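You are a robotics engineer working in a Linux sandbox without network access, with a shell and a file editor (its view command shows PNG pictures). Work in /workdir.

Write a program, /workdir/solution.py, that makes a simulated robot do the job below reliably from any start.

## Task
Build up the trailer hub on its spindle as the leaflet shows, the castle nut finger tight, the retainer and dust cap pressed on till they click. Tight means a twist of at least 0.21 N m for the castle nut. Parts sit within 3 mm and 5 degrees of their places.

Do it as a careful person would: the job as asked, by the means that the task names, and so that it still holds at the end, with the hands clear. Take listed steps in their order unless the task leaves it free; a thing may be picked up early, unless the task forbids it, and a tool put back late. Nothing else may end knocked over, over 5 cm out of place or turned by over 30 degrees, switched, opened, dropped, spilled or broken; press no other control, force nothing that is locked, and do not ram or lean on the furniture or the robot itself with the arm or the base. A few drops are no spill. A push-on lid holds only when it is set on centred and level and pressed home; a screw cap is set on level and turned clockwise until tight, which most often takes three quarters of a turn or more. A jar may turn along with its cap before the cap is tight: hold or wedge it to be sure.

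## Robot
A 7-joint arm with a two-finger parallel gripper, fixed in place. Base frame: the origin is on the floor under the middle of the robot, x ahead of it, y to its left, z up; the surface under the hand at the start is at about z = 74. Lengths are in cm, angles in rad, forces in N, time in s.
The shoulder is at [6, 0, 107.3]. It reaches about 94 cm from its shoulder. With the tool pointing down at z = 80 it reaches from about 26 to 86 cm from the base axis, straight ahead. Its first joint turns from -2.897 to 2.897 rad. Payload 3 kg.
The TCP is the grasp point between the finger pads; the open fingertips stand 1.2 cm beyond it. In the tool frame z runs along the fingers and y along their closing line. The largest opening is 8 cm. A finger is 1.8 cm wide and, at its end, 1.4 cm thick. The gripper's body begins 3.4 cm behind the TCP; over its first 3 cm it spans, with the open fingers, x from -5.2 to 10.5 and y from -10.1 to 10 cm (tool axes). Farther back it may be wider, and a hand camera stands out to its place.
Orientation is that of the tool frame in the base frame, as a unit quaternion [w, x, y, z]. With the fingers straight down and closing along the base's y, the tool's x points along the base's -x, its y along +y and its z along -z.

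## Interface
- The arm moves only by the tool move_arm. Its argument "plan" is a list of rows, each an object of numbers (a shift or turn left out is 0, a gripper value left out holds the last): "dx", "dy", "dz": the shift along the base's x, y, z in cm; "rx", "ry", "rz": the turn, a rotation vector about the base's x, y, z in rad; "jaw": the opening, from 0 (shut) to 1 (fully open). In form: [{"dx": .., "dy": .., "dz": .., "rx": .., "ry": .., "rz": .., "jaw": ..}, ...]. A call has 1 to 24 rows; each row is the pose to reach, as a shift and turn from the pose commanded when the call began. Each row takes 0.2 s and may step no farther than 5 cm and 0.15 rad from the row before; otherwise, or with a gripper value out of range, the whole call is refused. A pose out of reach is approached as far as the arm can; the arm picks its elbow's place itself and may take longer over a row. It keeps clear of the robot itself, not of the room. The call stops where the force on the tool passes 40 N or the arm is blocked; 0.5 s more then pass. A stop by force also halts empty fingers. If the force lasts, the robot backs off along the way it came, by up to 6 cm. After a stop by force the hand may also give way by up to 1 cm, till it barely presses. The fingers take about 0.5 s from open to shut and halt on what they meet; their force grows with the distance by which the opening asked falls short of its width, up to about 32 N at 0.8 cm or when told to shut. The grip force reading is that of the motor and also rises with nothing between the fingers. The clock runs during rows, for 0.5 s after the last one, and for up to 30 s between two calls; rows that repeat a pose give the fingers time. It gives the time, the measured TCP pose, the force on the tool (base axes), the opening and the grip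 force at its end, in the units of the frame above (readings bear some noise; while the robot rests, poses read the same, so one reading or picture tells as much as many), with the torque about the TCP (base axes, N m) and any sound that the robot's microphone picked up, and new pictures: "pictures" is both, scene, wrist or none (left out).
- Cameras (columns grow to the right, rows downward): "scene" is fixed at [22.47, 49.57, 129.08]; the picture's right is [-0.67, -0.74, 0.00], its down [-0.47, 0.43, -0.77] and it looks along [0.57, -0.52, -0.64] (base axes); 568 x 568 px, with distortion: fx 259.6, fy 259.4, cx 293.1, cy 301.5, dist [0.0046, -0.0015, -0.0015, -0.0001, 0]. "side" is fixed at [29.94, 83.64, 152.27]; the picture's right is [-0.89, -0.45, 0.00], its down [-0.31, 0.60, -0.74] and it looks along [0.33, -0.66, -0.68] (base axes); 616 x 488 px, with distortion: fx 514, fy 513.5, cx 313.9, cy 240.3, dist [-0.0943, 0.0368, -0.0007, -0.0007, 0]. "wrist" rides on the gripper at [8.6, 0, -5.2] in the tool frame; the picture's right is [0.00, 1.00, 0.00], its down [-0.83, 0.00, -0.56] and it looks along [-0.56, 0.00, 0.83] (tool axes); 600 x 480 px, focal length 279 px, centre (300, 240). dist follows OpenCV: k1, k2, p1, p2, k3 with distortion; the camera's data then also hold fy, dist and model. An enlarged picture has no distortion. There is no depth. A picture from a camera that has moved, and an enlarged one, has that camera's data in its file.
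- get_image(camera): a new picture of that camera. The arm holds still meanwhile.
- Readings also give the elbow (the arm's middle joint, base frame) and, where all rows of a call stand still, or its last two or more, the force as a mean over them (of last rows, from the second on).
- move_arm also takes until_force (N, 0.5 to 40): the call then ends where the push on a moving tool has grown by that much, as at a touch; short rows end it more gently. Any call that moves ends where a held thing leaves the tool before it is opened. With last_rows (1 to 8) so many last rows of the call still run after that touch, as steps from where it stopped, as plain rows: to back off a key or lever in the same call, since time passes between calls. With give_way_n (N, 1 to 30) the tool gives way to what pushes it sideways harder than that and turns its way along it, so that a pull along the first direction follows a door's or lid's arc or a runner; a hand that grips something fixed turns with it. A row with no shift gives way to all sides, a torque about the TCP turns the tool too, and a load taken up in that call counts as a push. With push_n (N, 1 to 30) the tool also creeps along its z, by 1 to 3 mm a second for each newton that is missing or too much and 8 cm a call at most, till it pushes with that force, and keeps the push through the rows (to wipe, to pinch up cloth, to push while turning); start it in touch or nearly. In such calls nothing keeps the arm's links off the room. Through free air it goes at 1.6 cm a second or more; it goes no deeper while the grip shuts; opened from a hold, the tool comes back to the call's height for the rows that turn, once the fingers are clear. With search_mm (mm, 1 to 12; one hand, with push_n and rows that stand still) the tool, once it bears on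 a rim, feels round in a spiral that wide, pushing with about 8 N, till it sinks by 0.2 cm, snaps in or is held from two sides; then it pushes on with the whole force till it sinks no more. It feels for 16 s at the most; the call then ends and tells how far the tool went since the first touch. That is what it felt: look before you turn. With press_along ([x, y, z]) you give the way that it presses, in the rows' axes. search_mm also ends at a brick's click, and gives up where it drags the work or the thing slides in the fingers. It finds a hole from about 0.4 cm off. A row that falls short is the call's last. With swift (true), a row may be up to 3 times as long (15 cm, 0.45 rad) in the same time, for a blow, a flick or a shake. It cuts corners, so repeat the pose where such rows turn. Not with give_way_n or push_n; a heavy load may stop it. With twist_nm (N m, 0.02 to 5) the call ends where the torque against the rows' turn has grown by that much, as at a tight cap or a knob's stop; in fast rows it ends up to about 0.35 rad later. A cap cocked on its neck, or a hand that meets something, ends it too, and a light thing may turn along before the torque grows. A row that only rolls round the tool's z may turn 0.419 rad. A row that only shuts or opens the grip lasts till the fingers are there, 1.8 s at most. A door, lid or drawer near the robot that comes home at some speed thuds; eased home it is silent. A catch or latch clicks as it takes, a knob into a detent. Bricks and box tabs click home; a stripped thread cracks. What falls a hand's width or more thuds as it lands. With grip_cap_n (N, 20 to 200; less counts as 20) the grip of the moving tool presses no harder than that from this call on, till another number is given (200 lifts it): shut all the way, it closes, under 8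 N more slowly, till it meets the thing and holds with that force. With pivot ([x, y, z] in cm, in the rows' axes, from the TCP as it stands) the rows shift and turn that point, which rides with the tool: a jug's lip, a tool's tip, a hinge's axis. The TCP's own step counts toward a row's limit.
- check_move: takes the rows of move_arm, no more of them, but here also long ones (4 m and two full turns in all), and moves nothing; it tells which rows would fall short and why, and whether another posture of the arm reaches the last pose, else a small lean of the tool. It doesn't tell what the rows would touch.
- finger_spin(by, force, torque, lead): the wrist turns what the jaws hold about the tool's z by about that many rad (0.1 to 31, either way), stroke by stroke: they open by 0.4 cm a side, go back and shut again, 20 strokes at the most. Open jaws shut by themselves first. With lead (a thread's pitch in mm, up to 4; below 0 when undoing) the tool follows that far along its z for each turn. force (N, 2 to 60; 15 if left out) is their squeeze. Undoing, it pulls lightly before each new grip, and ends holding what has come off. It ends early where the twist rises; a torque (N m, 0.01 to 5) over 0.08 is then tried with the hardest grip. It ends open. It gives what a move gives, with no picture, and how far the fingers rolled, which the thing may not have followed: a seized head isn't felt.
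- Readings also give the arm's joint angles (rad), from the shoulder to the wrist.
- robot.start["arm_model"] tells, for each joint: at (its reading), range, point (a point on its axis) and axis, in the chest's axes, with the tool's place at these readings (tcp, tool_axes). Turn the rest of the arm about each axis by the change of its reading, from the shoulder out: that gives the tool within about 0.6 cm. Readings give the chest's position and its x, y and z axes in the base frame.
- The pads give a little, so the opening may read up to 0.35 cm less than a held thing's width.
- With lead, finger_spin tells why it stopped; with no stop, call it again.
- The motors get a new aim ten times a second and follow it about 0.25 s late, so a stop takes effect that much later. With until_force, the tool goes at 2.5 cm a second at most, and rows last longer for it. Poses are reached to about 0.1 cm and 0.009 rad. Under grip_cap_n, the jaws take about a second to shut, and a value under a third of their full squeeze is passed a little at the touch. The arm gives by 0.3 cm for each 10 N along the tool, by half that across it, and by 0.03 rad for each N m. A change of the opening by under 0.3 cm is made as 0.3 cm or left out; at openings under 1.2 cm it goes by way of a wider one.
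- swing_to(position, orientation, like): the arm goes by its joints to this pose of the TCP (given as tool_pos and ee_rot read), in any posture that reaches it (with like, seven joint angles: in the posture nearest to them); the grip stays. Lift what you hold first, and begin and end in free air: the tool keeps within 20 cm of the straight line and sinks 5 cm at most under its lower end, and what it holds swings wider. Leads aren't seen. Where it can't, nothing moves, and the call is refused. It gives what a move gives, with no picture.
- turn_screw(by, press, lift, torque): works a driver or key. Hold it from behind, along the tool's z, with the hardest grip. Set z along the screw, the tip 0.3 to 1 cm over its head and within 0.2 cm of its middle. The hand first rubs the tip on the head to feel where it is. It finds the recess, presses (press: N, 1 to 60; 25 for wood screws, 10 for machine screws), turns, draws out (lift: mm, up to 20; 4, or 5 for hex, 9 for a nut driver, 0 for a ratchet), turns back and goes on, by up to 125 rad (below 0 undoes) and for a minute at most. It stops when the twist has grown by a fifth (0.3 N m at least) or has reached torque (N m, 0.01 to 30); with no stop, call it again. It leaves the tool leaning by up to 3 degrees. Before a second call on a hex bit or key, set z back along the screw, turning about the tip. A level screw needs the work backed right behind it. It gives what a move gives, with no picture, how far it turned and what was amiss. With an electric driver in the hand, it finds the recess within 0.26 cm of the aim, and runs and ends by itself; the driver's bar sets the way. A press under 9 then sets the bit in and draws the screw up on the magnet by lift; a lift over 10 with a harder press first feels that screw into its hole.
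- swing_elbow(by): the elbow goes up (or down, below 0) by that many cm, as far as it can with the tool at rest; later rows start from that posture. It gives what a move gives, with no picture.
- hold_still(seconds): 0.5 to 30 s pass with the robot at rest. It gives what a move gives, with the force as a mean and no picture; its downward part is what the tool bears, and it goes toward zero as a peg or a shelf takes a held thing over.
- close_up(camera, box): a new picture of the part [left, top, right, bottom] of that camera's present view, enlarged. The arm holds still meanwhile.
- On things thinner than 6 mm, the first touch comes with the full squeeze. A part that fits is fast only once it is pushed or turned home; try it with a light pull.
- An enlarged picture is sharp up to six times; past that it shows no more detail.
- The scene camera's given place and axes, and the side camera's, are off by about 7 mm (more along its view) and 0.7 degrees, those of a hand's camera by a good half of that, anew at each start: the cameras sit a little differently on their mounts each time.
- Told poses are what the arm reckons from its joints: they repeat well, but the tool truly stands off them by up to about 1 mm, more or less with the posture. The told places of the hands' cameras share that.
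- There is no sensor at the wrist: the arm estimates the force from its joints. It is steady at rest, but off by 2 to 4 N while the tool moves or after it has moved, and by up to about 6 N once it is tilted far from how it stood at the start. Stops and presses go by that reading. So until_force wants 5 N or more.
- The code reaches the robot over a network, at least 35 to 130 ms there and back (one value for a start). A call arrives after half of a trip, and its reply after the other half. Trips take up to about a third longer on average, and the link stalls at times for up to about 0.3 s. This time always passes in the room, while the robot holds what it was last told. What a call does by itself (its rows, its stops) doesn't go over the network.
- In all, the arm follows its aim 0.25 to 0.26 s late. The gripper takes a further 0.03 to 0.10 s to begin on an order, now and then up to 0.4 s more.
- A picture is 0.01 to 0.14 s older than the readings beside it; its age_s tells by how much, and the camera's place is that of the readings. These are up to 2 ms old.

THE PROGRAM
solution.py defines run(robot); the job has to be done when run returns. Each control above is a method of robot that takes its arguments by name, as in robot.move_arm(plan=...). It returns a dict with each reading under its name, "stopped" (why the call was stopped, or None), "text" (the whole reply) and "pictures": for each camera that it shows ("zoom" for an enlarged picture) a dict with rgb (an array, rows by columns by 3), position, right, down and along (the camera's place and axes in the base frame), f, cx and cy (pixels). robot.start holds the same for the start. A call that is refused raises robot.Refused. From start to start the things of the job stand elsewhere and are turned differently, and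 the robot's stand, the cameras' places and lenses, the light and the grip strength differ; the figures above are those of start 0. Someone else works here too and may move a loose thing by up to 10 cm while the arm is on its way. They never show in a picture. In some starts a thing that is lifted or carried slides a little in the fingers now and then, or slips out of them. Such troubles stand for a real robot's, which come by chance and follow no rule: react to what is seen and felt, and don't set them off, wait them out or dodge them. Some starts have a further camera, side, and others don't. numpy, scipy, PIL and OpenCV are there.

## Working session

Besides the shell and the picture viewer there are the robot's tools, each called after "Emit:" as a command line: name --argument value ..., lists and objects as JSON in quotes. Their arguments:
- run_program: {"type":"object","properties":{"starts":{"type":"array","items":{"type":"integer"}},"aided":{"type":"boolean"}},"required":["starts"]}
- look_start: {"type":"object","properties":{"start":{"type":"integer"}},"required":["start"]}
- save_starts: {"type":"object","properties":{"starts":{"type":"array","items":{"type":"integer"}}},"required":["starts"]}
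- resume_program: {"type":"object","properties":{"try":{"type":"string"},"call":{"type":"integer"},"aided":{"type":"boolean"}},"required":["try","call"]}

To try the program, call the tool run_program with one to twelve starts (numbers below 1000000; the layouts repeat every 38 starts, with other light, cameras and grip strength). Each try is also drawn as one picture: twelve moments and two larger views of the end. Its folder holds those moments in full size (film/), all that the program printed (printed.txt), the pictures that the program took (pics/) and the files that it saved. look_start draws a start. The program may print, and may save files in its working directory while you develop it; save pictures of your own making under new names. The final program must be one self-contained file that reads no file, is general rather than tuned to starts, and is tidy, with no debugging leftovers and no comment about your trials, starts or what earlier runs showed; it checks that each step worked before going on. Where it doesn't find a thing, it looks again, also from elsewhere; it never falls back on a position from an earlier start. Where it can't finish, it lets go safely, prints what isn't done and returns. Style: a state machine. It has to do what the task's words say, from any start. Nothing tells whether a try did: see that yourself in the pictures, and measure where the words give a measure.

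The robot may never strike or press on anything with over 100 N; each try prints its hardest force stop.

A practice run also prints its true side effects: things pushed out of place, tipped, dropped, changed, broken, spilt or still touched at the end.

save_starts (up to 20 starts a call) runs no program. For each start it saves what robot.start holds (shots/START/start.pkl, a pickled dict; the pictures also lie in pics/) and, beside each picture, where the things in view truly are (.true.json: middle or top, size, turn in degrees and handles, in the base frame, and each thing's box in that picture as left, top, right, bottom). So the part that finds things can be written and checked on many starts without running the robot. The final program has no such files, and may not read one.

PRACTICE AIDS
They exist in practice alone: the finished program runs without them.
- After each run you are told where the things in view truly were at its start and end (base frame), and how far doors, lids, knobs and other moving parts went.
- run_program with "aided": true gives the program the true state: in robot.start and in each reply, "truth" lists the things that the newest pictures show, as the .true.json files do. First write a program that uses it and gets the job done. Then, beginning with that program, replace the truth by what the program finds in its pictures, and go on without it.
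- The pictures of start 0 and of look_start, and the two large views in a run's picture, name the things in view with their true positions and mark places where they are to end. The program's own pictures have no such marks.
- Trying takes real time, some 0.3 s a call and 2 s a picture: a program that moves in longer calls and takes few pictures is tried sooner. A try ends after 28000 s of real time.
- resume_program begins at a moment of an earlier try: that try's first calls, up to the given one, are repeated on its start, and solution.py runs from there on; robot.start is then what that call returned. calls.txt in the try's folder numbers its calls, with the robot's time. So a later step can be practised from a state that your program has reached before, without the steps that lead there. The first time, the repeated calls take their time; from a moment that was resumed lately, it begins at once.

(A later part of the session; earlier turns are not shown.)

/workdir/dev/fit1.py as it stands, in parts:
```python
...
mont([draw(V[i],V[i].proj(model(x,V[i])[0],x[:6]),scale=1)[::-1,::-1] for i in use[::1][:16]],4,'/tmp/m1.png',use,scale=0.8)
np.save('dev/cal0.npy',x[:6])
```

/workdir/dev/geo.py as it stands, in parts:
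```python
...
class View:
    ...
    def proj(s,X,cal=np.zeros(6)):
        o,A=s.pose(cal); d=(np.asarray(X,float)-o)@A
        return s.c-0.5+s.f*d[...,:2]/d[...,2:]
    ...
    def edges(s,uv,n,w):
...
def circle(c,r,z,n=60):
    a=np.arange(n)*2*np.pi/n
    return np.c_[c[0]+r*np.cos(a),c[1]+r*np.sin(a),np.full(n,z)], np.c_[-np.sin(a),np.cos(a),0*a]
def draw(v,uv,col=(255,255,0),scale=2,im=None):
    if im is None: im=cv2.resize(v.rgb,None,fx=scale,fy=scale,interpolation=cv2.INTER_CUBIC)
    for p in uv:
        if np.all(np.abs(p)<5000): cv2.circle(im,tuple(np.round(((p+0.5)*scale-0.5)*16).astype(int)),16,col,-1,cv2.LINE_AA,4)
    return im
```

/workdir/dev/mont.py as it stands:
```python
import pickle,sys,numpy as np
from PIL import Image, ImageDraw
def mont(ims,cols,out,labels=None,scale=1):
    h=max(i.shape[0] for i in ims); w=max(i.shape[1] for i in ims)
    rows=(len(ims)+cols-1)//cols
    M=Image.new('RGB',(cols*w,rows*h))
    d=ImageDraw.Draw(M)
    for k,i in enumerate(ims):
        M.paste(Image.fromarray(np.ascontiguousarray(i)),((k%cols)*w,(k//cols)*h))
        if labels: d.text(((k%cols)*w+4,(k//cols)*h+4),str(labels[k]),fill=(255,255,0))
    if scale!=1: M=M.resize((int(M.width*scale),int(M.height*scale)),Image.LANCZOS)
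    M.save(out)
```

View /tmp/m1.png

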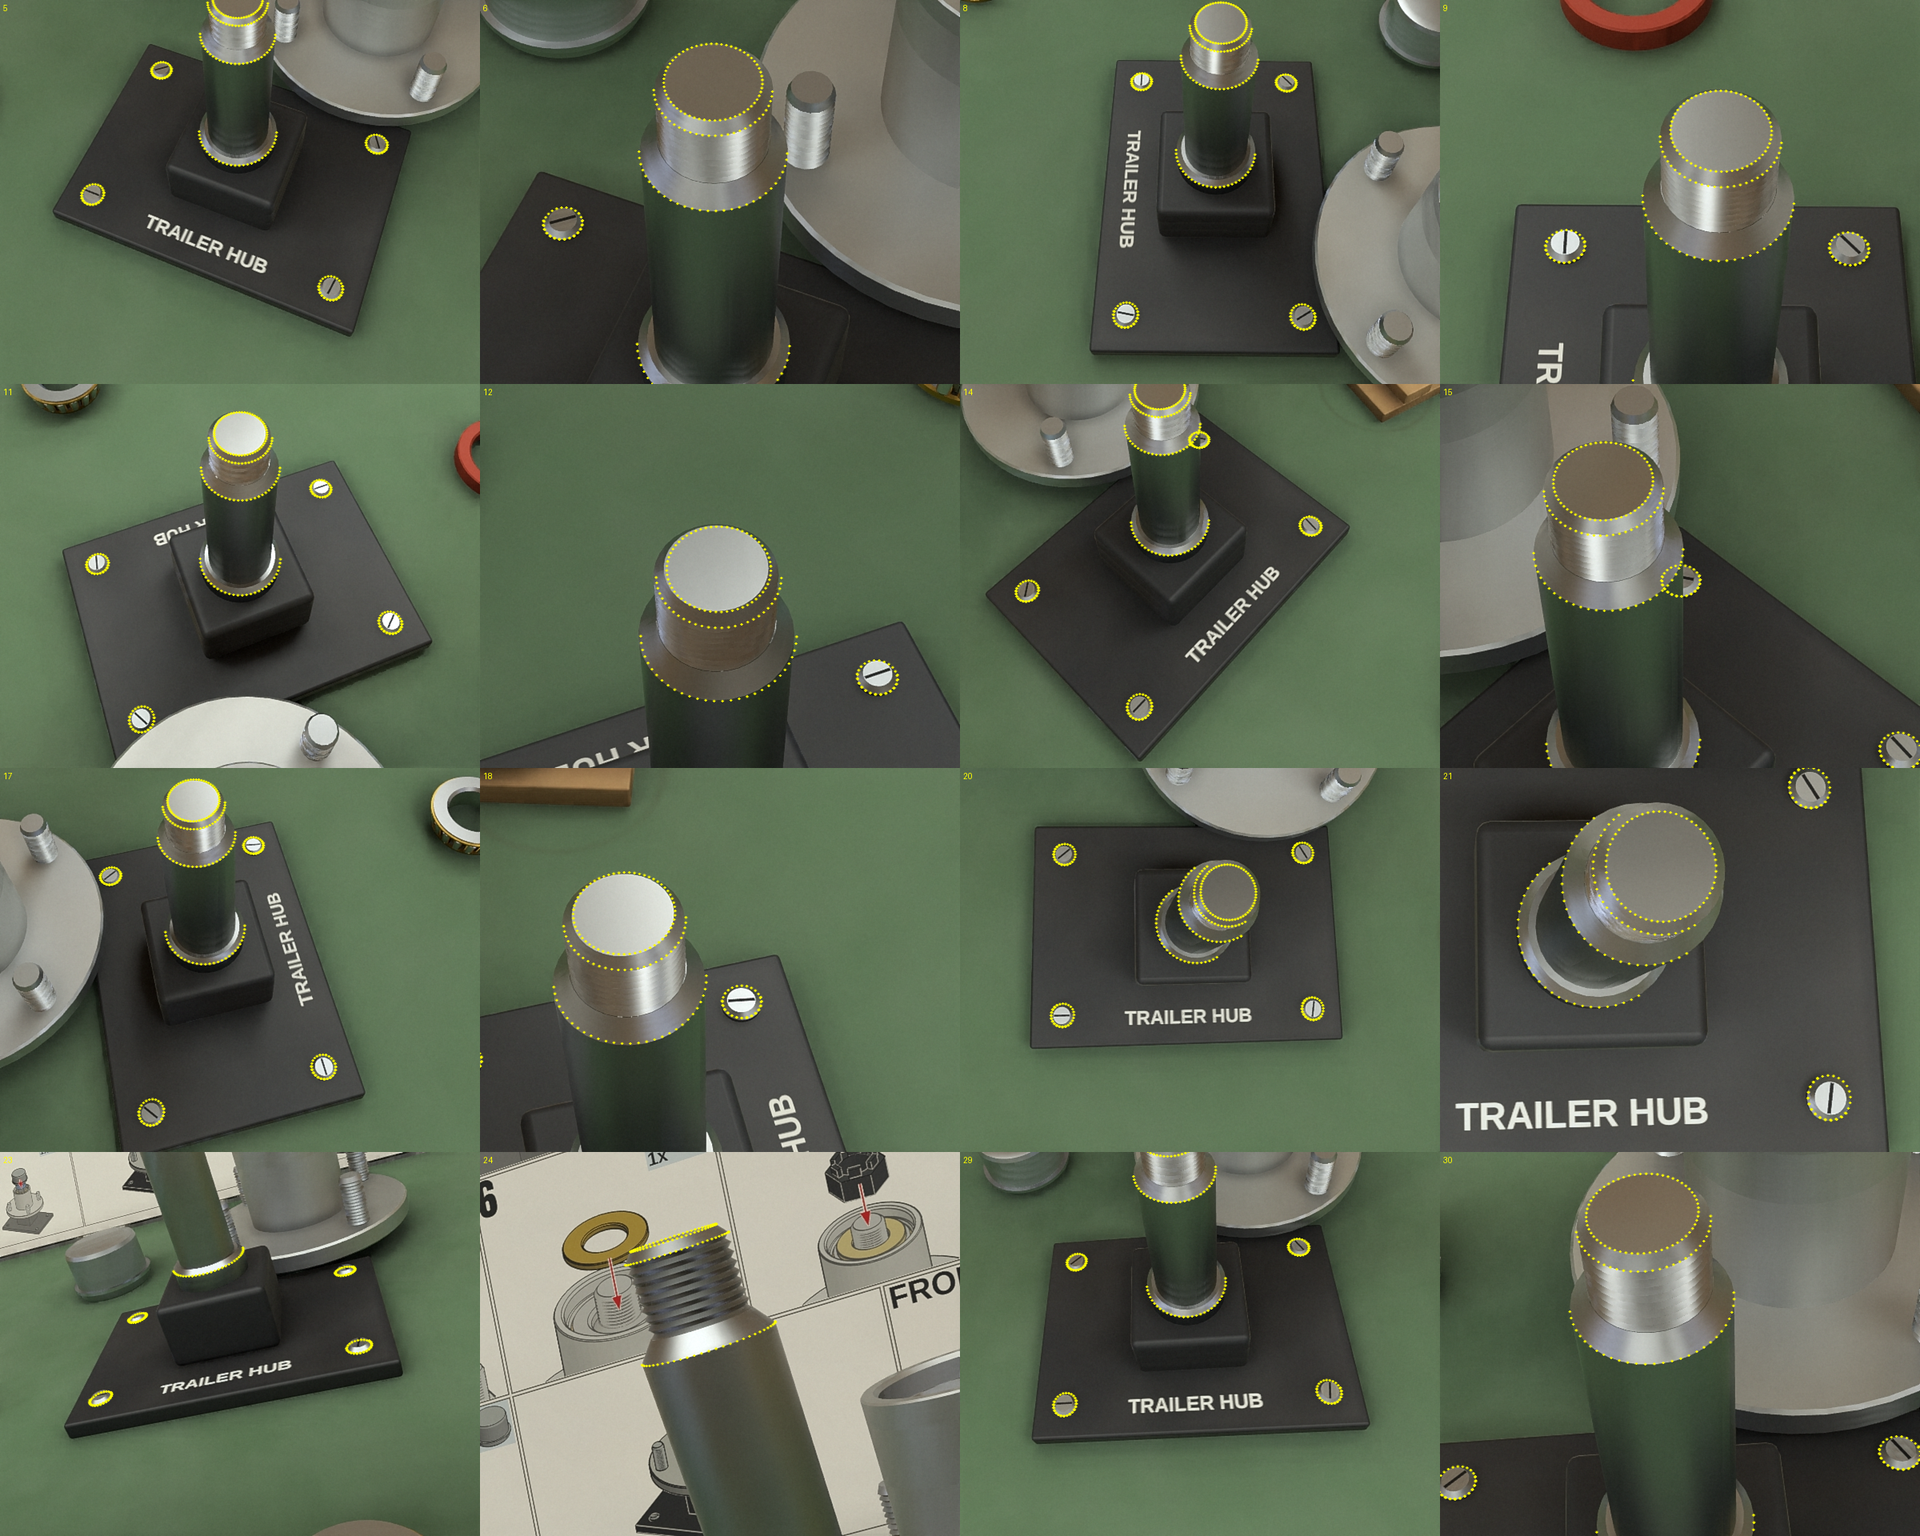

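```bash
cd /workdir; cat > dev/fit2.py <<'EOF'
import sys; sys.path.insert(0,'dev')
from geo import *
from mont import mont
np.set_printoptions(precision=3,suppress=True,linewidth=150)
cal=np.load('dev/cal0.npy')
L=pickle.load(open('runs/003_start0/log.pkl','rb'))
Z=[View(l['pic']) for l in L[6:] if l['tag'].endswith('z')]
# (r,z,side): side 0 all, 1 near, -1 far
parts=[('seal',[65.9,40.1],[(2.3,0.9,0),(1.7,0.9,0),(2.3,0.0,1),(1.65,0.0,-1)]),
('inner',[54.8,38.3],[(1.9,1.4,0),(1.45,1.5,0),(1.28,1.35,-1),(2.2,0.1,1),(1.78,1.5,0)]),
('hub',[78.3,21.4],[(2.8,7.9,0),(2.4,8.0,0),(6.2,2.8,2),(2.8,2.9,1),(6.2,2.0,1)]),
('outer',[53.0,20.4],[(2.2,1.4,0),(2.1,1.5,0),(1.45,1.5,0),(1.28,1.35,-1),(1.9,0.05,1)]),
('washer',[68.8,8.2],[(1.9,1.85,0),(1.08,1.9,0),(0.98,1.8,-1),(1.9,1.6,1)]),
('nut',[72.2,47.2],[(0.95,1.4,0)]),
('ret',[51.6,10.5],[(1.65,1.0,0),(0.6,1.0,0),(1.65,0.0,1)]),
('cap',[79.3,34.3],[(2.25,3.3,0),(2.3,3.0,1),(2.6,0.7,1),(2.3,0.8,1)])]
ims=[]
for v,(name,c,cs) in zip(Z,parts):
    x=np.r_[c,np.array(cs)[:,:2].ravel()]; x0=x.copy()
    d=v.o[:2]-c; d/=np.linalg.norm(d)
    def model(x):
        o=[]
        for k,(_,_,side) in enumerate(cs):
            P,T=circle(x[:2],x[2+2*k],74.04+x[3+2*k],80); e=np.c_[T[:,1],-T[:,0]]@d
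            m=np.ones(80,bool) if side==0 else (e>-0.6 if side==2 else e*side>0.15)
            o.append((P[m],T[m]))
        return np.vstack([a[0] for a in o]),np.vstack([a[1] for a in o])
    for w in [7,5,4,3,2.5,2]:
        P,T=model(x); uv=v.proj(P,cal); t=v.proj(P+0.01*T,cal)-uv; n=np.c_[t[:,1],-t[:,0]]; n/=np.linalg.norm(n,axis=1)[:,None]
        off,st=v.edges(uv,n,w); q=uv+off[:,None]*n
        pri=np.r_[0.1,0.1,0.1,0.002,np.full(len(x)-4,0.15)]
        r=least_squares(lambda x:np.r_[((v.proj(model(x)[0],cal)-q)*n).sum(1)*(st>0),(x-x0)/pri],x,loss='cauchy',f_scale=max(0.6,w/4)); x=r.x
    print(name,x[:2],x[2:].reshape(-1,2).round(2).tolist())
    ims.append(draw(v,v.proj(model(x)[0],cal),scale=2)[::-1,::-1][180:780,250:900])
mont(ims,3,'/tmp/m1.png')
EOF
python3 dev/fit2.py
```

```text
seal [65.882 40.079] [[2.28, 0.9], [1.62, 0.86], [2.27, 0.12], [1.63, 0.19]]
inner [54.809 38.343] [[1.87, 1.4], [1.42, 1.5], [1.27, 1.34], [2.16, 0.08], [1.76, 1.57]]
hub [78.32  21.425] [[2.85, 7.9], [2.39, 7.83], [6.18, 1.98], [2.74, 2.43], [6.18, 2.0]]
outer [52.962 20.4  ] [[2.18, 1.4], [2.09, 1.53], [1.42, 1.53], [1.27, 1.37], [1.91, 0.28]]
washer [68.817  8.25 ] [[1.89, 1.85], [1.03, 1.93], [0.97, 1.84], [1.82, 1.51]]
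nut [72.098 47.162] [[0.95, 1.4]]
ret [51.564 10.517] [[1.63, 1.0], [0.59, 0.98], [1.63, 0.06]]
cap [79.24  34.248] [[2.22, 3.3], [2.18, 2.78], [2.57, 0.98], [2.31, 0.99]]
```

View /tmp/m1.png

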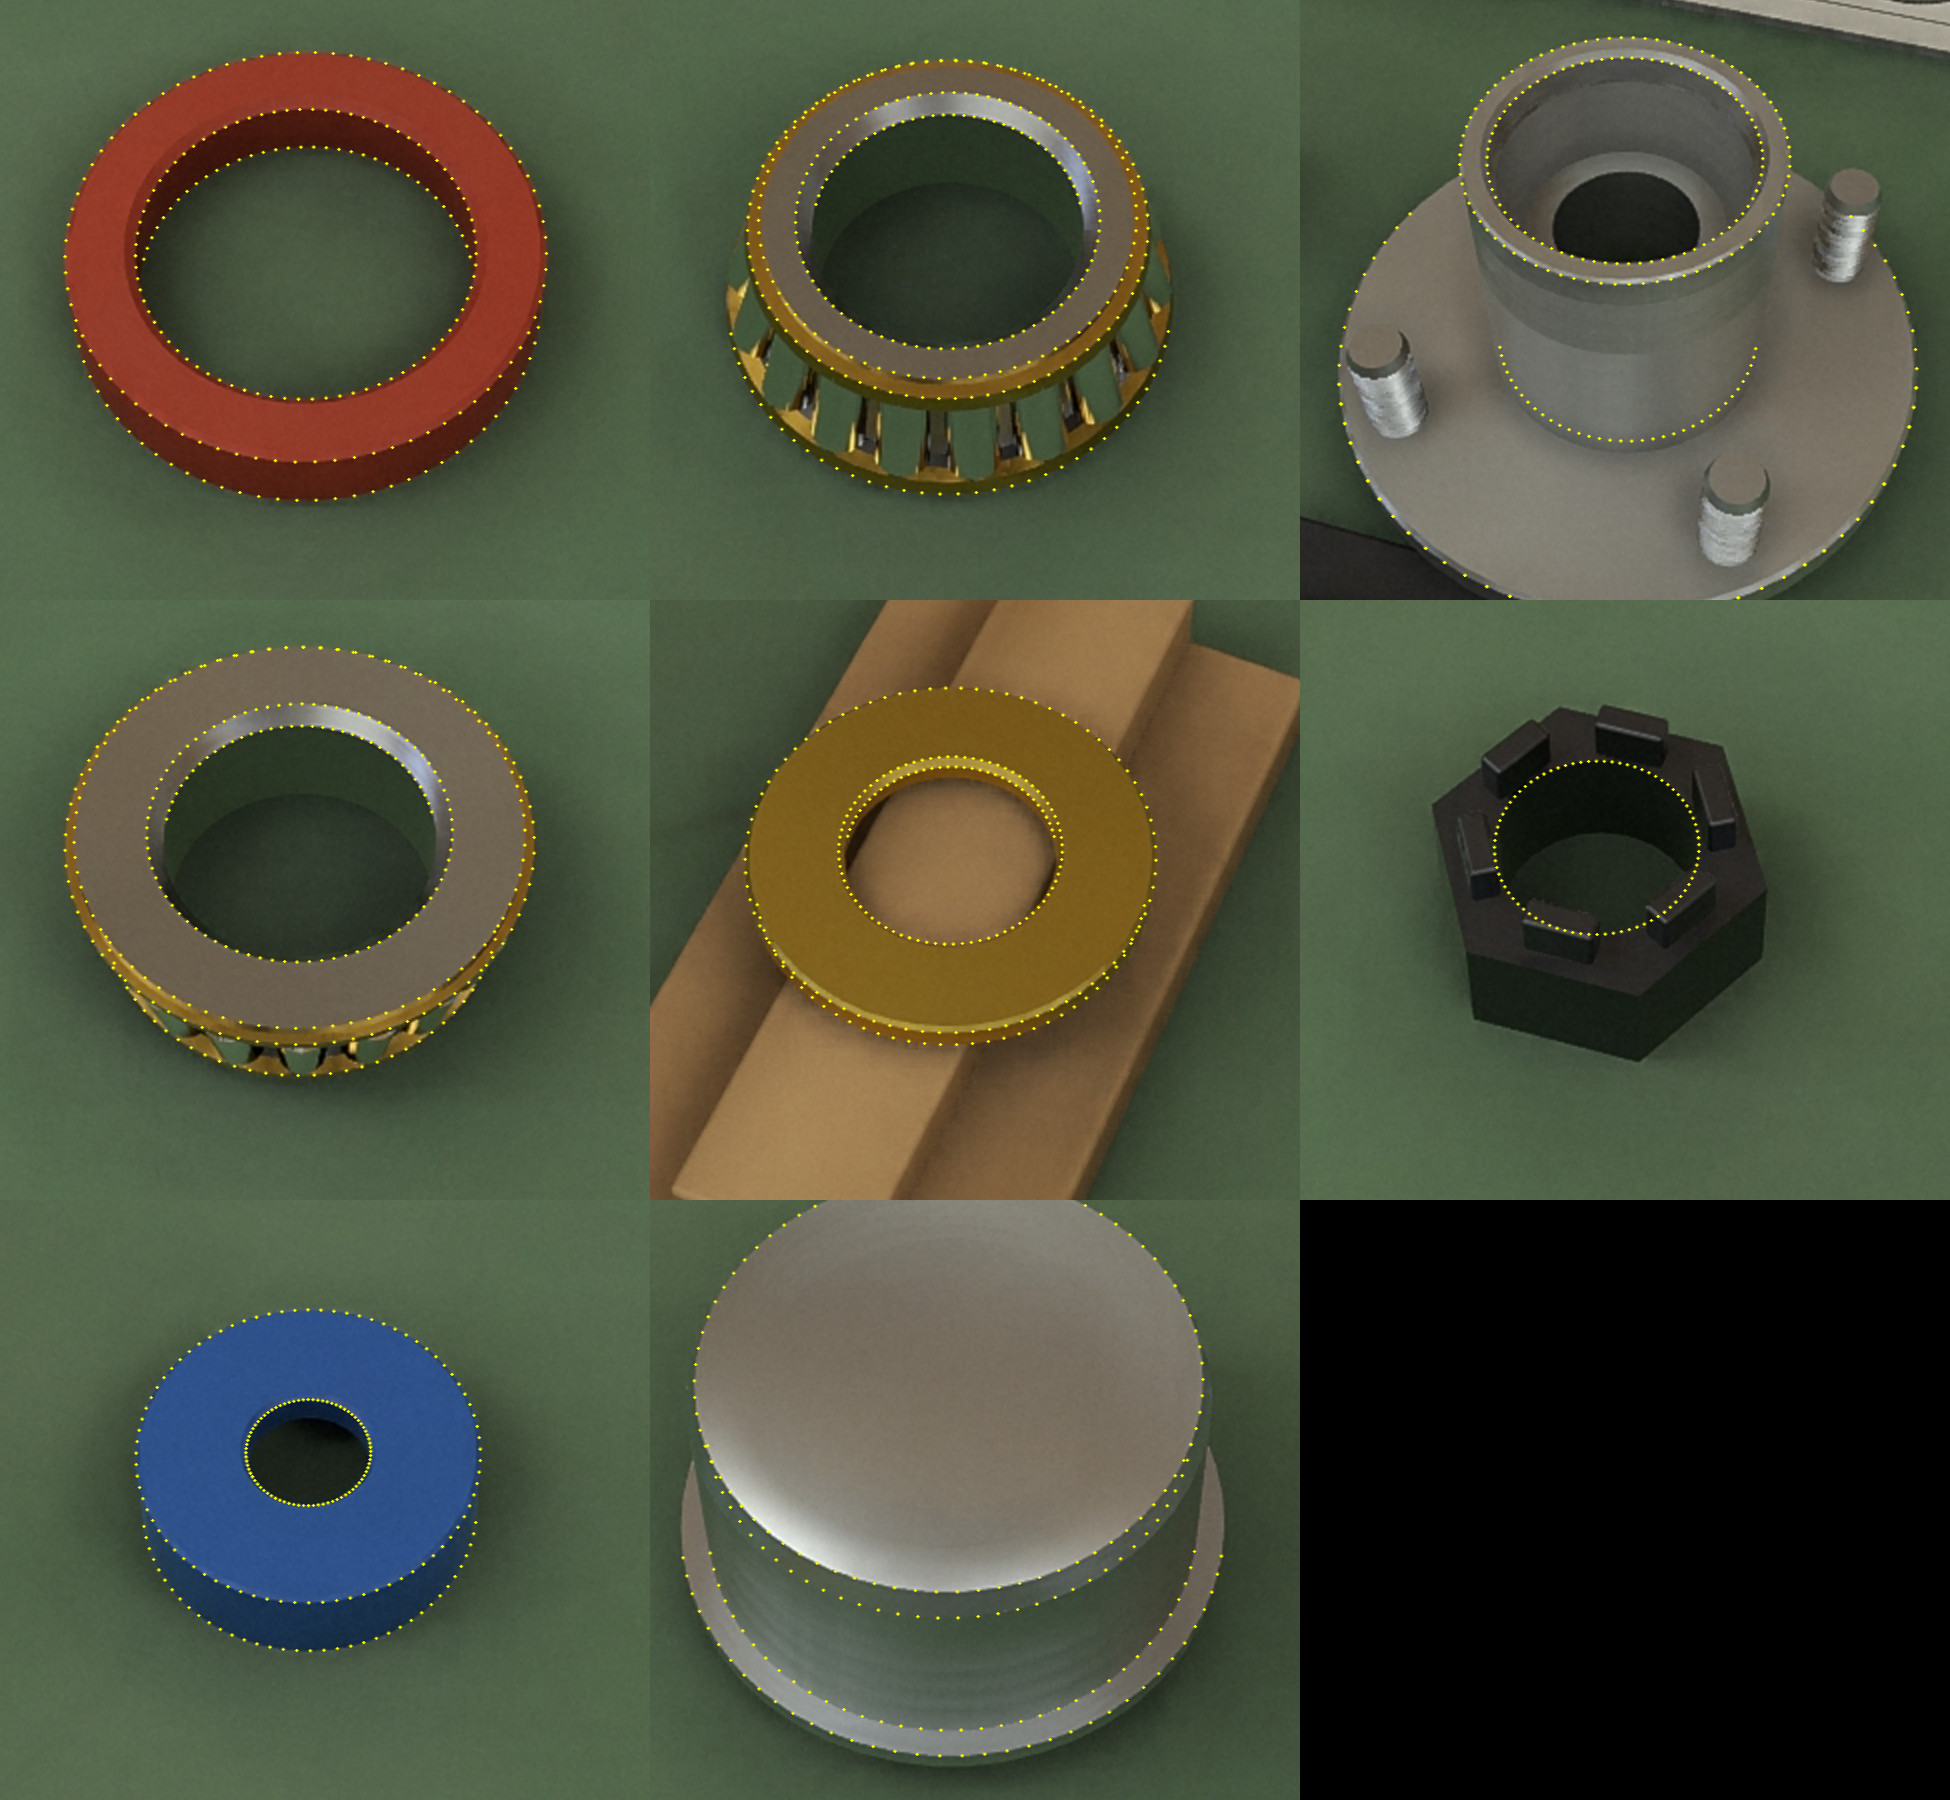

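```bash
cd /workdir; cat > dev/base.py <<'EOF'
import numpy as np, pickle
from scipy.spatial.transform import Rotation as Rot
np.set_printoptions(precision=3,suppress=True,linewidth=150)
DOWN = np.array([[-1.,0,0],[0,1,0],[0,0,-1]])
def Rz(a): return Rot.from_rotvec([0,0,a]).as_matrix()
def Ry(a): return Rot.from_rotvec([0,a,0]).as_matrix()
def quat2R(q): return Rot.from_quat([q[1],q[2],q[3],q[0]]).as_matrix()
class Arm:
    def __init__(s, robot):
        s.robot=robot; s.log=[]; s.take(robot.start)
    def take(s,r):
        if 'tool_pos' in r:
            s.r=r
            s.p=np.array(r['tool_pos'],float); s.R=quat2R(r['ee_rot'])
        return r
    def say(s,tag):
        r=s.r
        known=('text','time','tool_pos','ee_rot','force','wrist_torque','opening','gripper_force','joint angles','elbow','chest position','chest axes','truth','pictures','stopped','arm_model',"joints allow a turn about the tool's z of")
        print(tag,'t',r['time'],'p',s.p,'z',s.R[:,2],'F',r['force'],'T',r['wrist_torque'],'op',r['opening'],'g',r['gripper_force'],'stop',r['stopped'],{k:v for k,v in r.items() if k not in known})
    def rows(s,rows,**kw):
        return s.take(s.robot.move_arm(plan=rows,**kw))
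    def go(s,p=None,R=None,jaw=None,step=4.5,hold=0,**kw):
        p=s.p if p is None else np.array(p,float); R=s.R if R is None else R
        while True:
            d=p-s.p; w=Rot.from_matrix(R@s.R.T).as_rotvec()
            n=max(1,int(np.ceil(max(np.linalg.norm(d)/step,np.linalg.norm(w)/0.14))))
            m=min(n,24-hold)
            rows=[]
            for i in list(range(1,m+1))+[m]*hold:
                row=dict(zip(('dx','dy','dz','rx','ry','rz'),map(float,np.r_[d,w]*i/n)))
                if jaw is not None: row['jaw']=jaw
                rows.append(row)
            r=s.rows(rows,**kw)
            if r['stopped'] or m==n: return r
    def dz(s,d,step=1.0,hold=0,**kw):
        n=int(np.ceil(abs(d)/step))
        return s.rows([{'dz':d*i/n} for i in list(range(1,n+1))+[n]*hold],**kw)
    def jaw(s,cm,**kw): return s.rows([{'jaw':cm/8}],**kw)
    def shot(s,tag,box=None,cam='wrist'):
        r=s.robot.get_image(camera=cam) if box is None else s.robot.close_up(camera=cam,box=[int(b) for b in box])
        pic=list(r['pictures'].values())[0]
        s.log.append(dict(tag=tag,pic=pic,p=s.p.copy(),R=s.R.copy(),truth=r.get('truth'),opening=s.r['opening']))
        s.save()
        return pic
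    def save(s): pickle.dump(s.log,open('log.pkl','wb'))
    def truth(s):
        for t in s.log[-1]['truth'] or []: print('   ',t['name'],t['centre'],t['yaw'],t['tilt'],t['foot_top_z'])
def proj(pic,X):
    d=np.asarray(X,float)-pic['position']
    z=d@pic['along']
    return np.stack([pic['cx']+pic['f']*(d@pic['right'])/z, pic['cy']+pic['f']*(d@pic['down'])/z],-1)
HAND=[175,280,425,480]
SIDE=[215,210,335,306]
S=np.array([68.05,25.04])
def pick(a,xy,z,yaw,w,cap=200):
    R=Rz(yaw)@DOWN
    a.go([*a.p[:2],max(a.p[2],97)]); a.go([*xy,97],R,jaw=w/8); a.go([*xy,z+3],R); a.go([*xy,z],R,step=1,hold=1); a.say('down')
    a.jaw(0,grip_cap_n=cap); a.say('shut'); a.dz(3); a.go([*xy,97],R); a.say('lift')
def over(a,z,yaw=0.38):
    R=Rz(yaw)@DOWN
    a.go([*S,97],R); a.go([*S,z],R,hold=2); a.go([*S,z],R,hold=2); a.say('over')
EOF
cat > dev/show.py <<'EOF'
import sys,glob; sys.path.insert(0,'/workdir/dev')
from mont import *
d=sorted(glob.glob('/workdir/runs/*'))[-1] if len(sys.argv)<2 or sys.argv[1]=='-' else glob.glob('/workdir/runs/'+sys.argv[1]+'*')[0]
L=pickle.load(open(d+'/log.pkl','rb'))
if len(sys.argv)>2: L=[L[i] for i in eval(sys.argv[2])]
print(d,len(L))
mont([l['pic']['rgb'][::-1,::-1] if l['pic']['rgb'].shape[:2]==(480,600) else l['pic']['rgb'] for l in L],4,'/tmp/m1.png',[l['tag'] for l in L],scale=0.65)
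EOF
cat dev/base.py > solution.py; cat >> solution.py <<'EOF'
def run(robot):
    a=Arm(robot)
    pick(a,[65.88,40.08],75.35,1.3,6.5,cap=20); a.shot('seal held',HAND)
    over(a,89.5); a.shot('over',HAND)
    a.dz(-5.3,until_force=6); a.say('lowered'); a.shot('low',HAND); a.shot('side',SIDE,'side')
    a.jaw(6); a.say('open'); a.go([*S,95]); a.shot('after',[225,150,375,270]); a.shot('side',SIDE,'side'); a.truth()
    pick(a,[54.81,38.34],75.35,0.6,6.5); a.shot('inner held',HAND)
    over(a,89.5); a.shot('over',HAND)
    a.dz(-5.3,step=0.5,until_force=6); a.say('lowered'); a.shot('low',HAND)
    a.jaw(6); a.say('open'); a.go([*S,95]); a.shot('after',[225,150,375,270]); a.shot('side',SIDE,'side'); a.truth()
EOF
```

```text
(no output)
```

Emit:
run_program --starts '[0]' --aided true

```text
start 0: the program ran to its end; ended at 41 s after 37 calls; force stops 0; side effects: none; picture: runs/005_start0/film.png
truly, at the start (base frame, cm): grease seal middle [65.9, 40.1, 74.4], turned -76.0 degrees; taper bearing middle [54.8, 38.3, 74.7], turned -135.0 degrees; wheel hub middle [78.3, 21.4, 78.0], turned 174.0 degrees; taper bearing middle [53.0, 20.4, 74.8], turned 64.0 degrees; spindle washer middle [68.8, 8.2, 75.7], turned 73.0 degrees; castle nut middle [72.2, 47.2, 74.9], turned 79.0 degrees; nut retainer middle [51.6, 10.5, 74.5], turned 12.0 degrees; dust cap middle [79.3, 34.3, 75.6], turned 13.0 degrees
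truly, at the end (base frame, cm): grease seal middle [68.0, 25.0, 78.2], turned -130.0 degrees; taper bearing middle [68.0, 25.0, 79.5], turned -157.0 degrees; wheel hub middle [78.3, 21.4, 78.0], turned 174.0 degrees; taper bearing middle [53.0, 20.4, 74.8], turned 64.0 degrees; spindle washer middle [68.8, 8.2, 75.7], turned 73.0 degrees; castle nut middle [72.2, 47.2, 74.9], turned 79.0 degrees; nut retainer middle [51.6, 10.5, 74.5], turned 12.0 degrees; dust cap middle [79.3, 34.3, 75.6], turned 13.0 degrees; washer rest middle [68.8, 8.2, 74.8], turned -17.0 degrees; leaflet middle [100.6, 30.0, 87.3], turned -90.0 degrees
 -0.001 -1.   ] F [1.4, -0.2, 0.4] T [0.14, 0.18, 0.1] op 4.42 g 22.3 stop None {}
open t 20.2 p [68.04 25.02 84.15] z [-0.006 -0.001 -1.   ] F [1.4, -0.1, 0.3] T [0.14, 0.19, 0.11] op 6.03 g 0.1 stop None {'mean force': [1.41, -0.17, 0.31]}
    grease seal [68.0, 25.0, 78.2] -130.0 0 [77.8, 78.7]
    taper bearing [54.8, 38.3, 74.7] -135.0 0 [74.0, 75.5]
    wheel hub [78.3, 21.4, 78.0] 174.0 0 [74.0, 82.0]
    taper bearing [53.0, 20.4, 74.8] 64.0 180 [74.0, 75.5]
    spindle washer [68.8, 8.2, 75.7] 73.0 0 [75.6, 75.9]
    castle nut [72.2, 47.2, 74.9] 79.0 0 [74.0, 75.8]
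    nut retainer [51.6, 10.5, 74.5] 12.0 0 [74.0, 75.0]
    dust cap [79.3, 34.3, 75.6] 13.0 0 [74.0, 77.3]
    washer rest [68.8, 8.2, 74.8] -17.0 0 [74.0, 75.6]
    leaflet [100.6, 30.0, 87.3] -90.0 0 [74.0, 100.5]
down t 27.0 p [54.79 38.31 75.39] z [ 0.  0. -1.] F [0.8, -1.0, 0.3] T [0.14, 0.2, 0.17] op 6.54 g 0.0 stop None {}
shut t 28.6 p [54.79 38.31 75.39] z [ 0.  0. -1.] F [1.0, -1.2, 0.5] T [0.16, 0.19, 0.18] op 4.26 g 31.7 stop None {'mean force': [0.91, -1.12, 0.33]}
lift t 31.4 p [54.74 38.34 97.02] z [-0.002 -0.001 -1.   ] F [0.8, -0.5, -1.9] T [0.1, 0.05, 0.01] op 4.26 g 31.8 stop None {}
over t 35.6 p [68.07 25.   89.52] z [ 0.002  0.002 -1.   ] F [1.2, -0.7, -0.6] T [0.14, 0.11, 0.02] op 4.26 g 31.8 stop None {'mean force': [1.24, -0.71, -0.57]}
lowered t 37.9 p [68.01 25.02 86.61] z [ 0.002  0.002 -1.   ] F [1.8, -0.8, -1.4] T [0.17, 0.15, 0.04] op 4.26 g 31.8 stop stopped in row 8: the force on the tool changed by as much as was asked; the commanded pose now lies on the row's line, as far along as the tool got {'stopped in row 8': "the force on the tool changed by as much as was asked; the commanded pose now lies on the row's line, as far along as the tool got"}
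open t 39.1 p [68.02 25.03 86.64] z [ 0.002  0.002 -1.   ] F [1.8, -0.9, -0.5] T [0.18, 0.16, 0.04] op 5.95 g 0.0 stop None {'mean force': [1.78, -0.86, -0.79]}
    grease seal [68.0, 25.0, 78.2] -130.0 0 [77.8, 78.7]
    taper bearing [68.0, 25.0, 79.5] -157.0 0 [78.7, 80.2]
    wheel hub [78.3, 21.4, 78.0] 174.0 0 [74.0, 82.0]
    taper bearing [53.0, 20.4, 74.8] 64.0 180 [74.0, 75.5]
    spindle washer [68.8, 8.2, 75.7] 73.0 0 [75.6, 75.9]
    castle nut [72.2, 47.2, 74.9] 79.0 0 [74.0, 75.8]
    nut retainer [51.6, 10.5, 74.5] 12.0 0 [74.0, 75.0]
    dust cap [79.3, 34.3, 75.6] 13.0 0 [74.0, 77.3]
    washer rest [68.8, 8.2, 74.8] -17.0 0 [74.0, 75.6]
    leaflet [100.6, 30.0, 87.3] -90.0 0 [74.0, 100.5]
```

```bash
cd /workdir; python3 dev/show.py; cat $(ls -d runs/* | tail -1)/printed.txt | head -20
```

```text
/workdir/runs/005_start0 11
down t 6.5 p [65.89 40.09 75.33] z [-0.002  0.003 -1.   ] F [0.6, -0.9, -0.2] T [0.32, 0.08, 0.05] op 6.5 g 0.1 stop None {}
shut t 8.7 p [65.86 40.12 75.41] z [-0.002  0.003 -1.   ] F [0.8, -0.4, 2.0] T [0.06, 0.12, -0.01] op 2.37 g 17.2 stop None {'mean force': [0.87, -0.62, 0.58]}
lift t 11.5 p [65.94 40.06 97.08] z [-0.005  0.004 -1.   ] F [1.4, -0.1, -1.1] T [0.1, 0.18, 0.0] op 2.37 g 17.3 stop None {}
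over t 16.2 p [68.11 25.01 89.47] z [-0.006 -0.003 -1.   ] F [0.5, -0.3, 1.0] T [0.14, -0.11, 0.02] op 2.37 g 16.8 stop None {'mean force': [0.71, -0.37, 0.82]}
lowered t 19.1 p [68.04 25.02 84.17] z [-0.006 -0.001 -1.   ] F [1.4, -0.2, 0.4] T [0.14, 0.18, 0.1] op 4.42 g 22.3 stop None {}
open t 20.2 p [68.04 25.02 84.15] z [-0.006 -0.001 -1.   ] F [1.4, -0.1, 0.3] T [0.14, 0.19, 0.11] op 6.03 g 0.1 stop None {'mean force': [1.41, -0.17, 0.31]}
    grease seal [68.0, 25.0, 78.2] -130.0 0 [77.8, 78.7]
    taper bearing [54.8, 38.3, 74.7] -135.0 0 [74.0, 75.5]
    wheel hub [78.3, 21.4, 78.0] 174.0 0 [74.0, 82.0]
    taper bearing [53.0, 20.4, 74.8] 64.0 180 [74.0, 75.5]
    spindle washer [68.8, 8.2, 75.7] 73.0 0 [75.6, 75.9]
    castle nut [72.2, 47.2, 74.9] 79.0 0 [74.0, 75.8]
    nut retainer [51.6, 10.5, 74.5] 12.0 0 [74.0, 75.0]
    dust cap [79.3, 34.3, 75.6] 13.0 0 [74.0, 77.3]
    washer rest [68.8, 8.2, 74.8] -17.0 0 [74.0, 75.6]
    leaflet [100.6, 30.0, 87.3] -90.0 0 [74.0, 100.5]
down t 27.0 p [54.79 38.31 75.39] z [ 0.  0. -1.] F [0.8, -1.0, 0.3] T [0.14, 0.2, 0.17] op 6.54 g 0.0 stop None {}
shut t 28.6 p [54.79 38.31 75.39] z [ 0.  0. -1.] F [1.0, -1.2, 0.5] T [0.16, 0.19, 0.18] op 4.26 g 31.7 stop None {'mean force': [0.91, -1.12, 0.33]}
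lift t 31.4 p [54.74 38.34 97.02] z [-0.002 -0.001 -1.   ] F [0.8, -0.5, -1.9] T [0.1, 0.05, 0.01] op 4.26 g 31.8 stop None {}
over t 35.6 p [68.07 25.   89.52] z [ 0.002  0.002 -1.   ] F [1.2, -0.7, -0.6] T [0.14, 0.11, 0.02] op 4.26 g 31.8 stop None {'mean force': [1.24, -0.71, -0.57]}
```

View /tmp/m1.png

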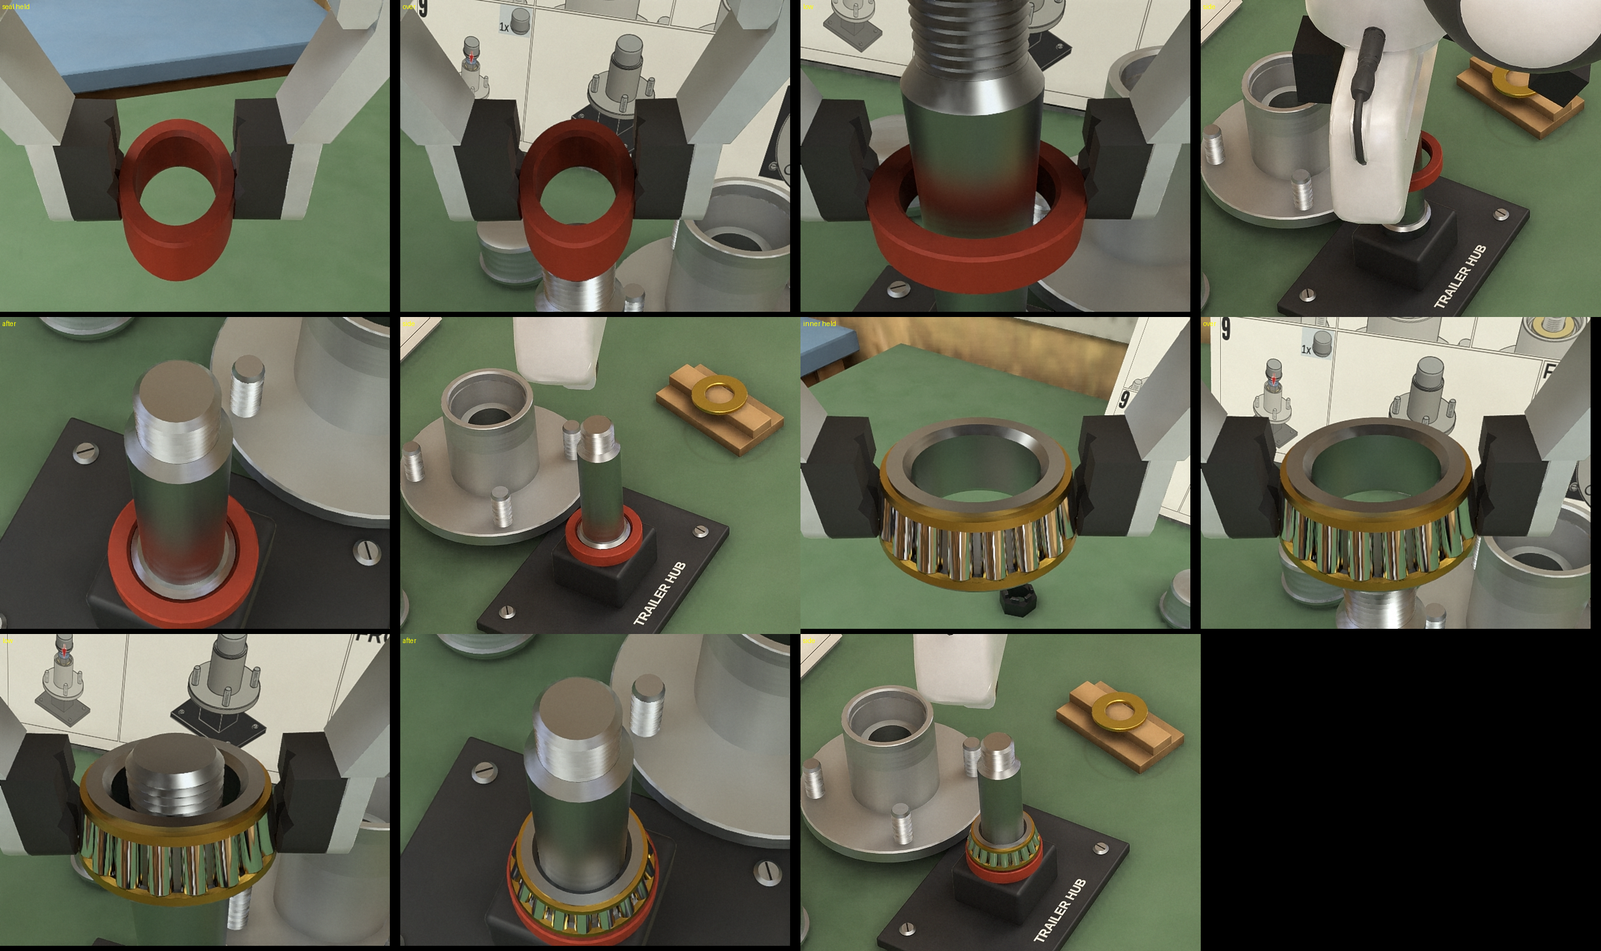

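```bash
cd /workdir; cat dev/base.py > solution.py; cat >> solution.py <<'EOF'
def run(robot):
    a=Arm(robot); a.take(robot.hold_still(seconds=0.5))
    pick(a,[78.32,21.42],80.6,-0.3,7.6); a.shot('hub held'); a.shot('hub held',[150,200,450,480])
    over(a,95); a.shot('over',[150,200,450,480]); a.shot('side',SIDE,'side')
    for k in range(3):
        a.go([*S,84.0],step=0.5,until_force=10); a.say('lowered')
        if a.p[2]<85: break
    a.shot('low',HAND); a.shot('side',SIDE,'side')
    a.jaw(7); a.say('open'); a.go([*S,95]); a.shot('after',[225,170,375,290]); a.truth()
    pick(a,[52.96,20.4],75.9,0.4,6.5); a.shot('outer held',HAND)
    over(a,90); 
    a.dz(-3.5,step=0.25,until_force=6); a.say('lowered'); a.shot('low',HAND)
    a.jaw(6); a.say('open'); a.go([*S,95]); a.shot('after',[225,170,375,290]); a.truth()
    pick(a,[68.82,8.25],76.5,np.radians(-17),6.0); a.shot('washer held',HAND)
    over(a,89.5); 
    a.dz(-3.0,step=0.25,until_force=6); a.say('lowered'); a.shot('low',HAND)
    a.jaw(5); a.say('open'); a.go([*S,95]); a.shot('after',[225,170,375,290]); a.truth()
EOF
```

```text
(no output)
```

Emit:
resume_program --try "runs/005_start0" --call 37 --aided true

```text
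start 0: the program ran to its end; ended at 105 s after 55 calls; force stops 0; side effects: none; picture: runs/006_start0/film.png
truly, at the start (base frame, cm): grease seal middle [65.9, 40.1, 74.4], turned -76.0 degrees; taper bearing middle [54.8, 38.3, 74.7], turned -135.0 degrees; wheel hub middle [78.3, 21.4, 78.0], turned 174.0 degrees; taper bearing middle [53.0, 20.4, 74.8], turned 64.0 degrees; spindle washer middle [68.8, 8.2, 75.7], turned 73.0 degrees; castle nut middle [72.2, 47.2, 74.9], turned 79.0 degrees; nut retainer middle [51.6, 10.5, 74.5], turned 12.0 degrees; dust cap middle [79.3, 34.3, 75.6], turned 13.0 degrees
truly, at the end (base frame, cm): grease seal middle [68.0, 25.0, 78.2], turned -130.0 degrees; taper bearing middle [68.0, 25.0, 79.5], turned -157.0 degrees; wheel hub middle [68.0, 25.0, 82.4], turned -147.0 degrees; taper bearing middle [68.0, 25.0, 85.0], turned 65.0 degrees; spindle washer middle [68.0, 25.0, 85.9], turned 112.0 degrees; castle nut middle [72.2, 47.2, 74.9], turned 79.0 degrees; nut retainer middle [51.6, 10.5, 74.5], turned 12.0 degrees; dust cap middle [79.3, 34.3, 75.6], turned 13.0 degrees; washer rest middle [68.8, 8.2, 74.8], turned -17.0 degrees; leaflet middle [100.6, 30.0, 87.3], turned -90.0 degrees
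 now lies on the row's line, as far along as the tool got"}
open t 85.7 p [68.04 25.05 87.62] z [ 0.004 -0.001 -1.   ] F [0.5, -1.1, 0.4] T [0.24, 0.04, -0.08] op 6.01 g 0.1 stop None {'mean force': [0.52, -0.81, 0.53]}
    grease seal [68.0, 25.0, 78.2] -130.0 0 [77.8, 78.7]
    taper bearing [68.0, 25.0, 79.5] -157.0 0 [78.7, 80.2]
    wheel hub [68.0, 25.0, 82.4] -147.0 0 [78.3, 86.4]
    taper bearing [68.0, 25.0, 85.0] 65.0 180 [84.2, 85.7]
    spindle washer [68.8, 8.2, 75.7] 73.0 0 [75.6, 75.9]
    castle nut [72.2, 47.2, 74.9] 79.0 0 [74.0, 75.8]
    nut retainer [51.6, 10.5, 74.5] 12.0 0 [74.0, 75.0]
    dust cap [79.3, 34.3, 75.6] 13.0 0 [74.0, 77.3]
    washer rest [68.8, 8.2, 74.8] -17.0 0 [74.0, 75.6]
    leaflet [100.6, 30.0, 87.3] -90.0 0 [74.0, 100.5]
down t 92.2 p [68.84  8.27 76.37] z [-0.001 -0.004 -1.   ] F [1.1, -1.1, 1.3] T [0.28, 0.23, -0.04] op 6.01 g 0.1 stop None {}
shut t 93.7 p [68.84  8.27 76.38] z [-0.001 -0.004 -1.   ] F [1.1, -1.0, 1.3] T [0.28, 0.24, -0.05] op 3.7 g 32.3 stop None {'mean force': [1.13, -1.07, 1.32]}
lift t 96.3 p [68.77  8.23 97.  ] z [-0.001 -0.004 -1.   ] F [1.4, -1.0, -0.6] T [0.15, 0.23, -0.11] op 3.7 g 32.0 stop None {}
over t 100.6 p [68.06 25.04 89.49] z [ 0.    -0.002 -1.   ] F [0.4, -0.1, -0.4] T [0.17, 0.07, 0.15] op 3.7 g 31.9 stop None {'mean force': [0.43, -0.11, -0.46]}
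lowered t 103.2 p [68.07 25.05 87.63] z [ 0.    -0.002 -1.   ] F [0.9, -1.2, 2.1] T [0.3, 0.16, 0.06] op 3.7 g 32.3 stop stopped in row 10: the force on the tool changed by as much as was asked; the commanded pose now lies on the row's line, as far along as the tool got {'stopped in row 10': "the force on the tool changed by as much as was asked; the commanded pose now lies on the row's line, as far along as the tool got"}
open t 104.3 p [68.   25.02 87.6 ] z [ 0.    -0.002 -1.   ] F [1.4, 0.1, 1.4] T [0.13, 0.17, 0.02] op 5.0 g 0.0 stop None {'mean force': [1.12, -0.45, 1.77]}
    grease seal [68.0, 25.0, 78.2] -130.0 0 [77.8, 78.7]
    taper bearing [68.0, 25.0, 79.5] -157.0 0 [78.7, 80.2]
    wheel hub [68.0, 25.0, 82.4] -147.0 0 [78.3, 86.4]
    taper bearing [68.0, 25.0, 85.0] 65.0 180 [84.2, 85.7]
    spindle washer [68.0, 25.0, 85.9] 112.0 0 [85.7, 86.0]
    castle nut [72.2, 47.2, 74.9] 79.0 0 [74.0, 75.8]
    nut retainer [51.6, 10.5, 74.5] 12.0 0 [74.0, 75.0]
    dust cap [79.3, 34.3, 75.6] 13.0 0 [74.0, 77.3]
    washer rest [68.8, 8.2, 74.8] -17.0 0 [74.0, 75.6]
    leaflet [100.6, 30.0, 87.3] -90.0 0 [74.0, 100.5]
```

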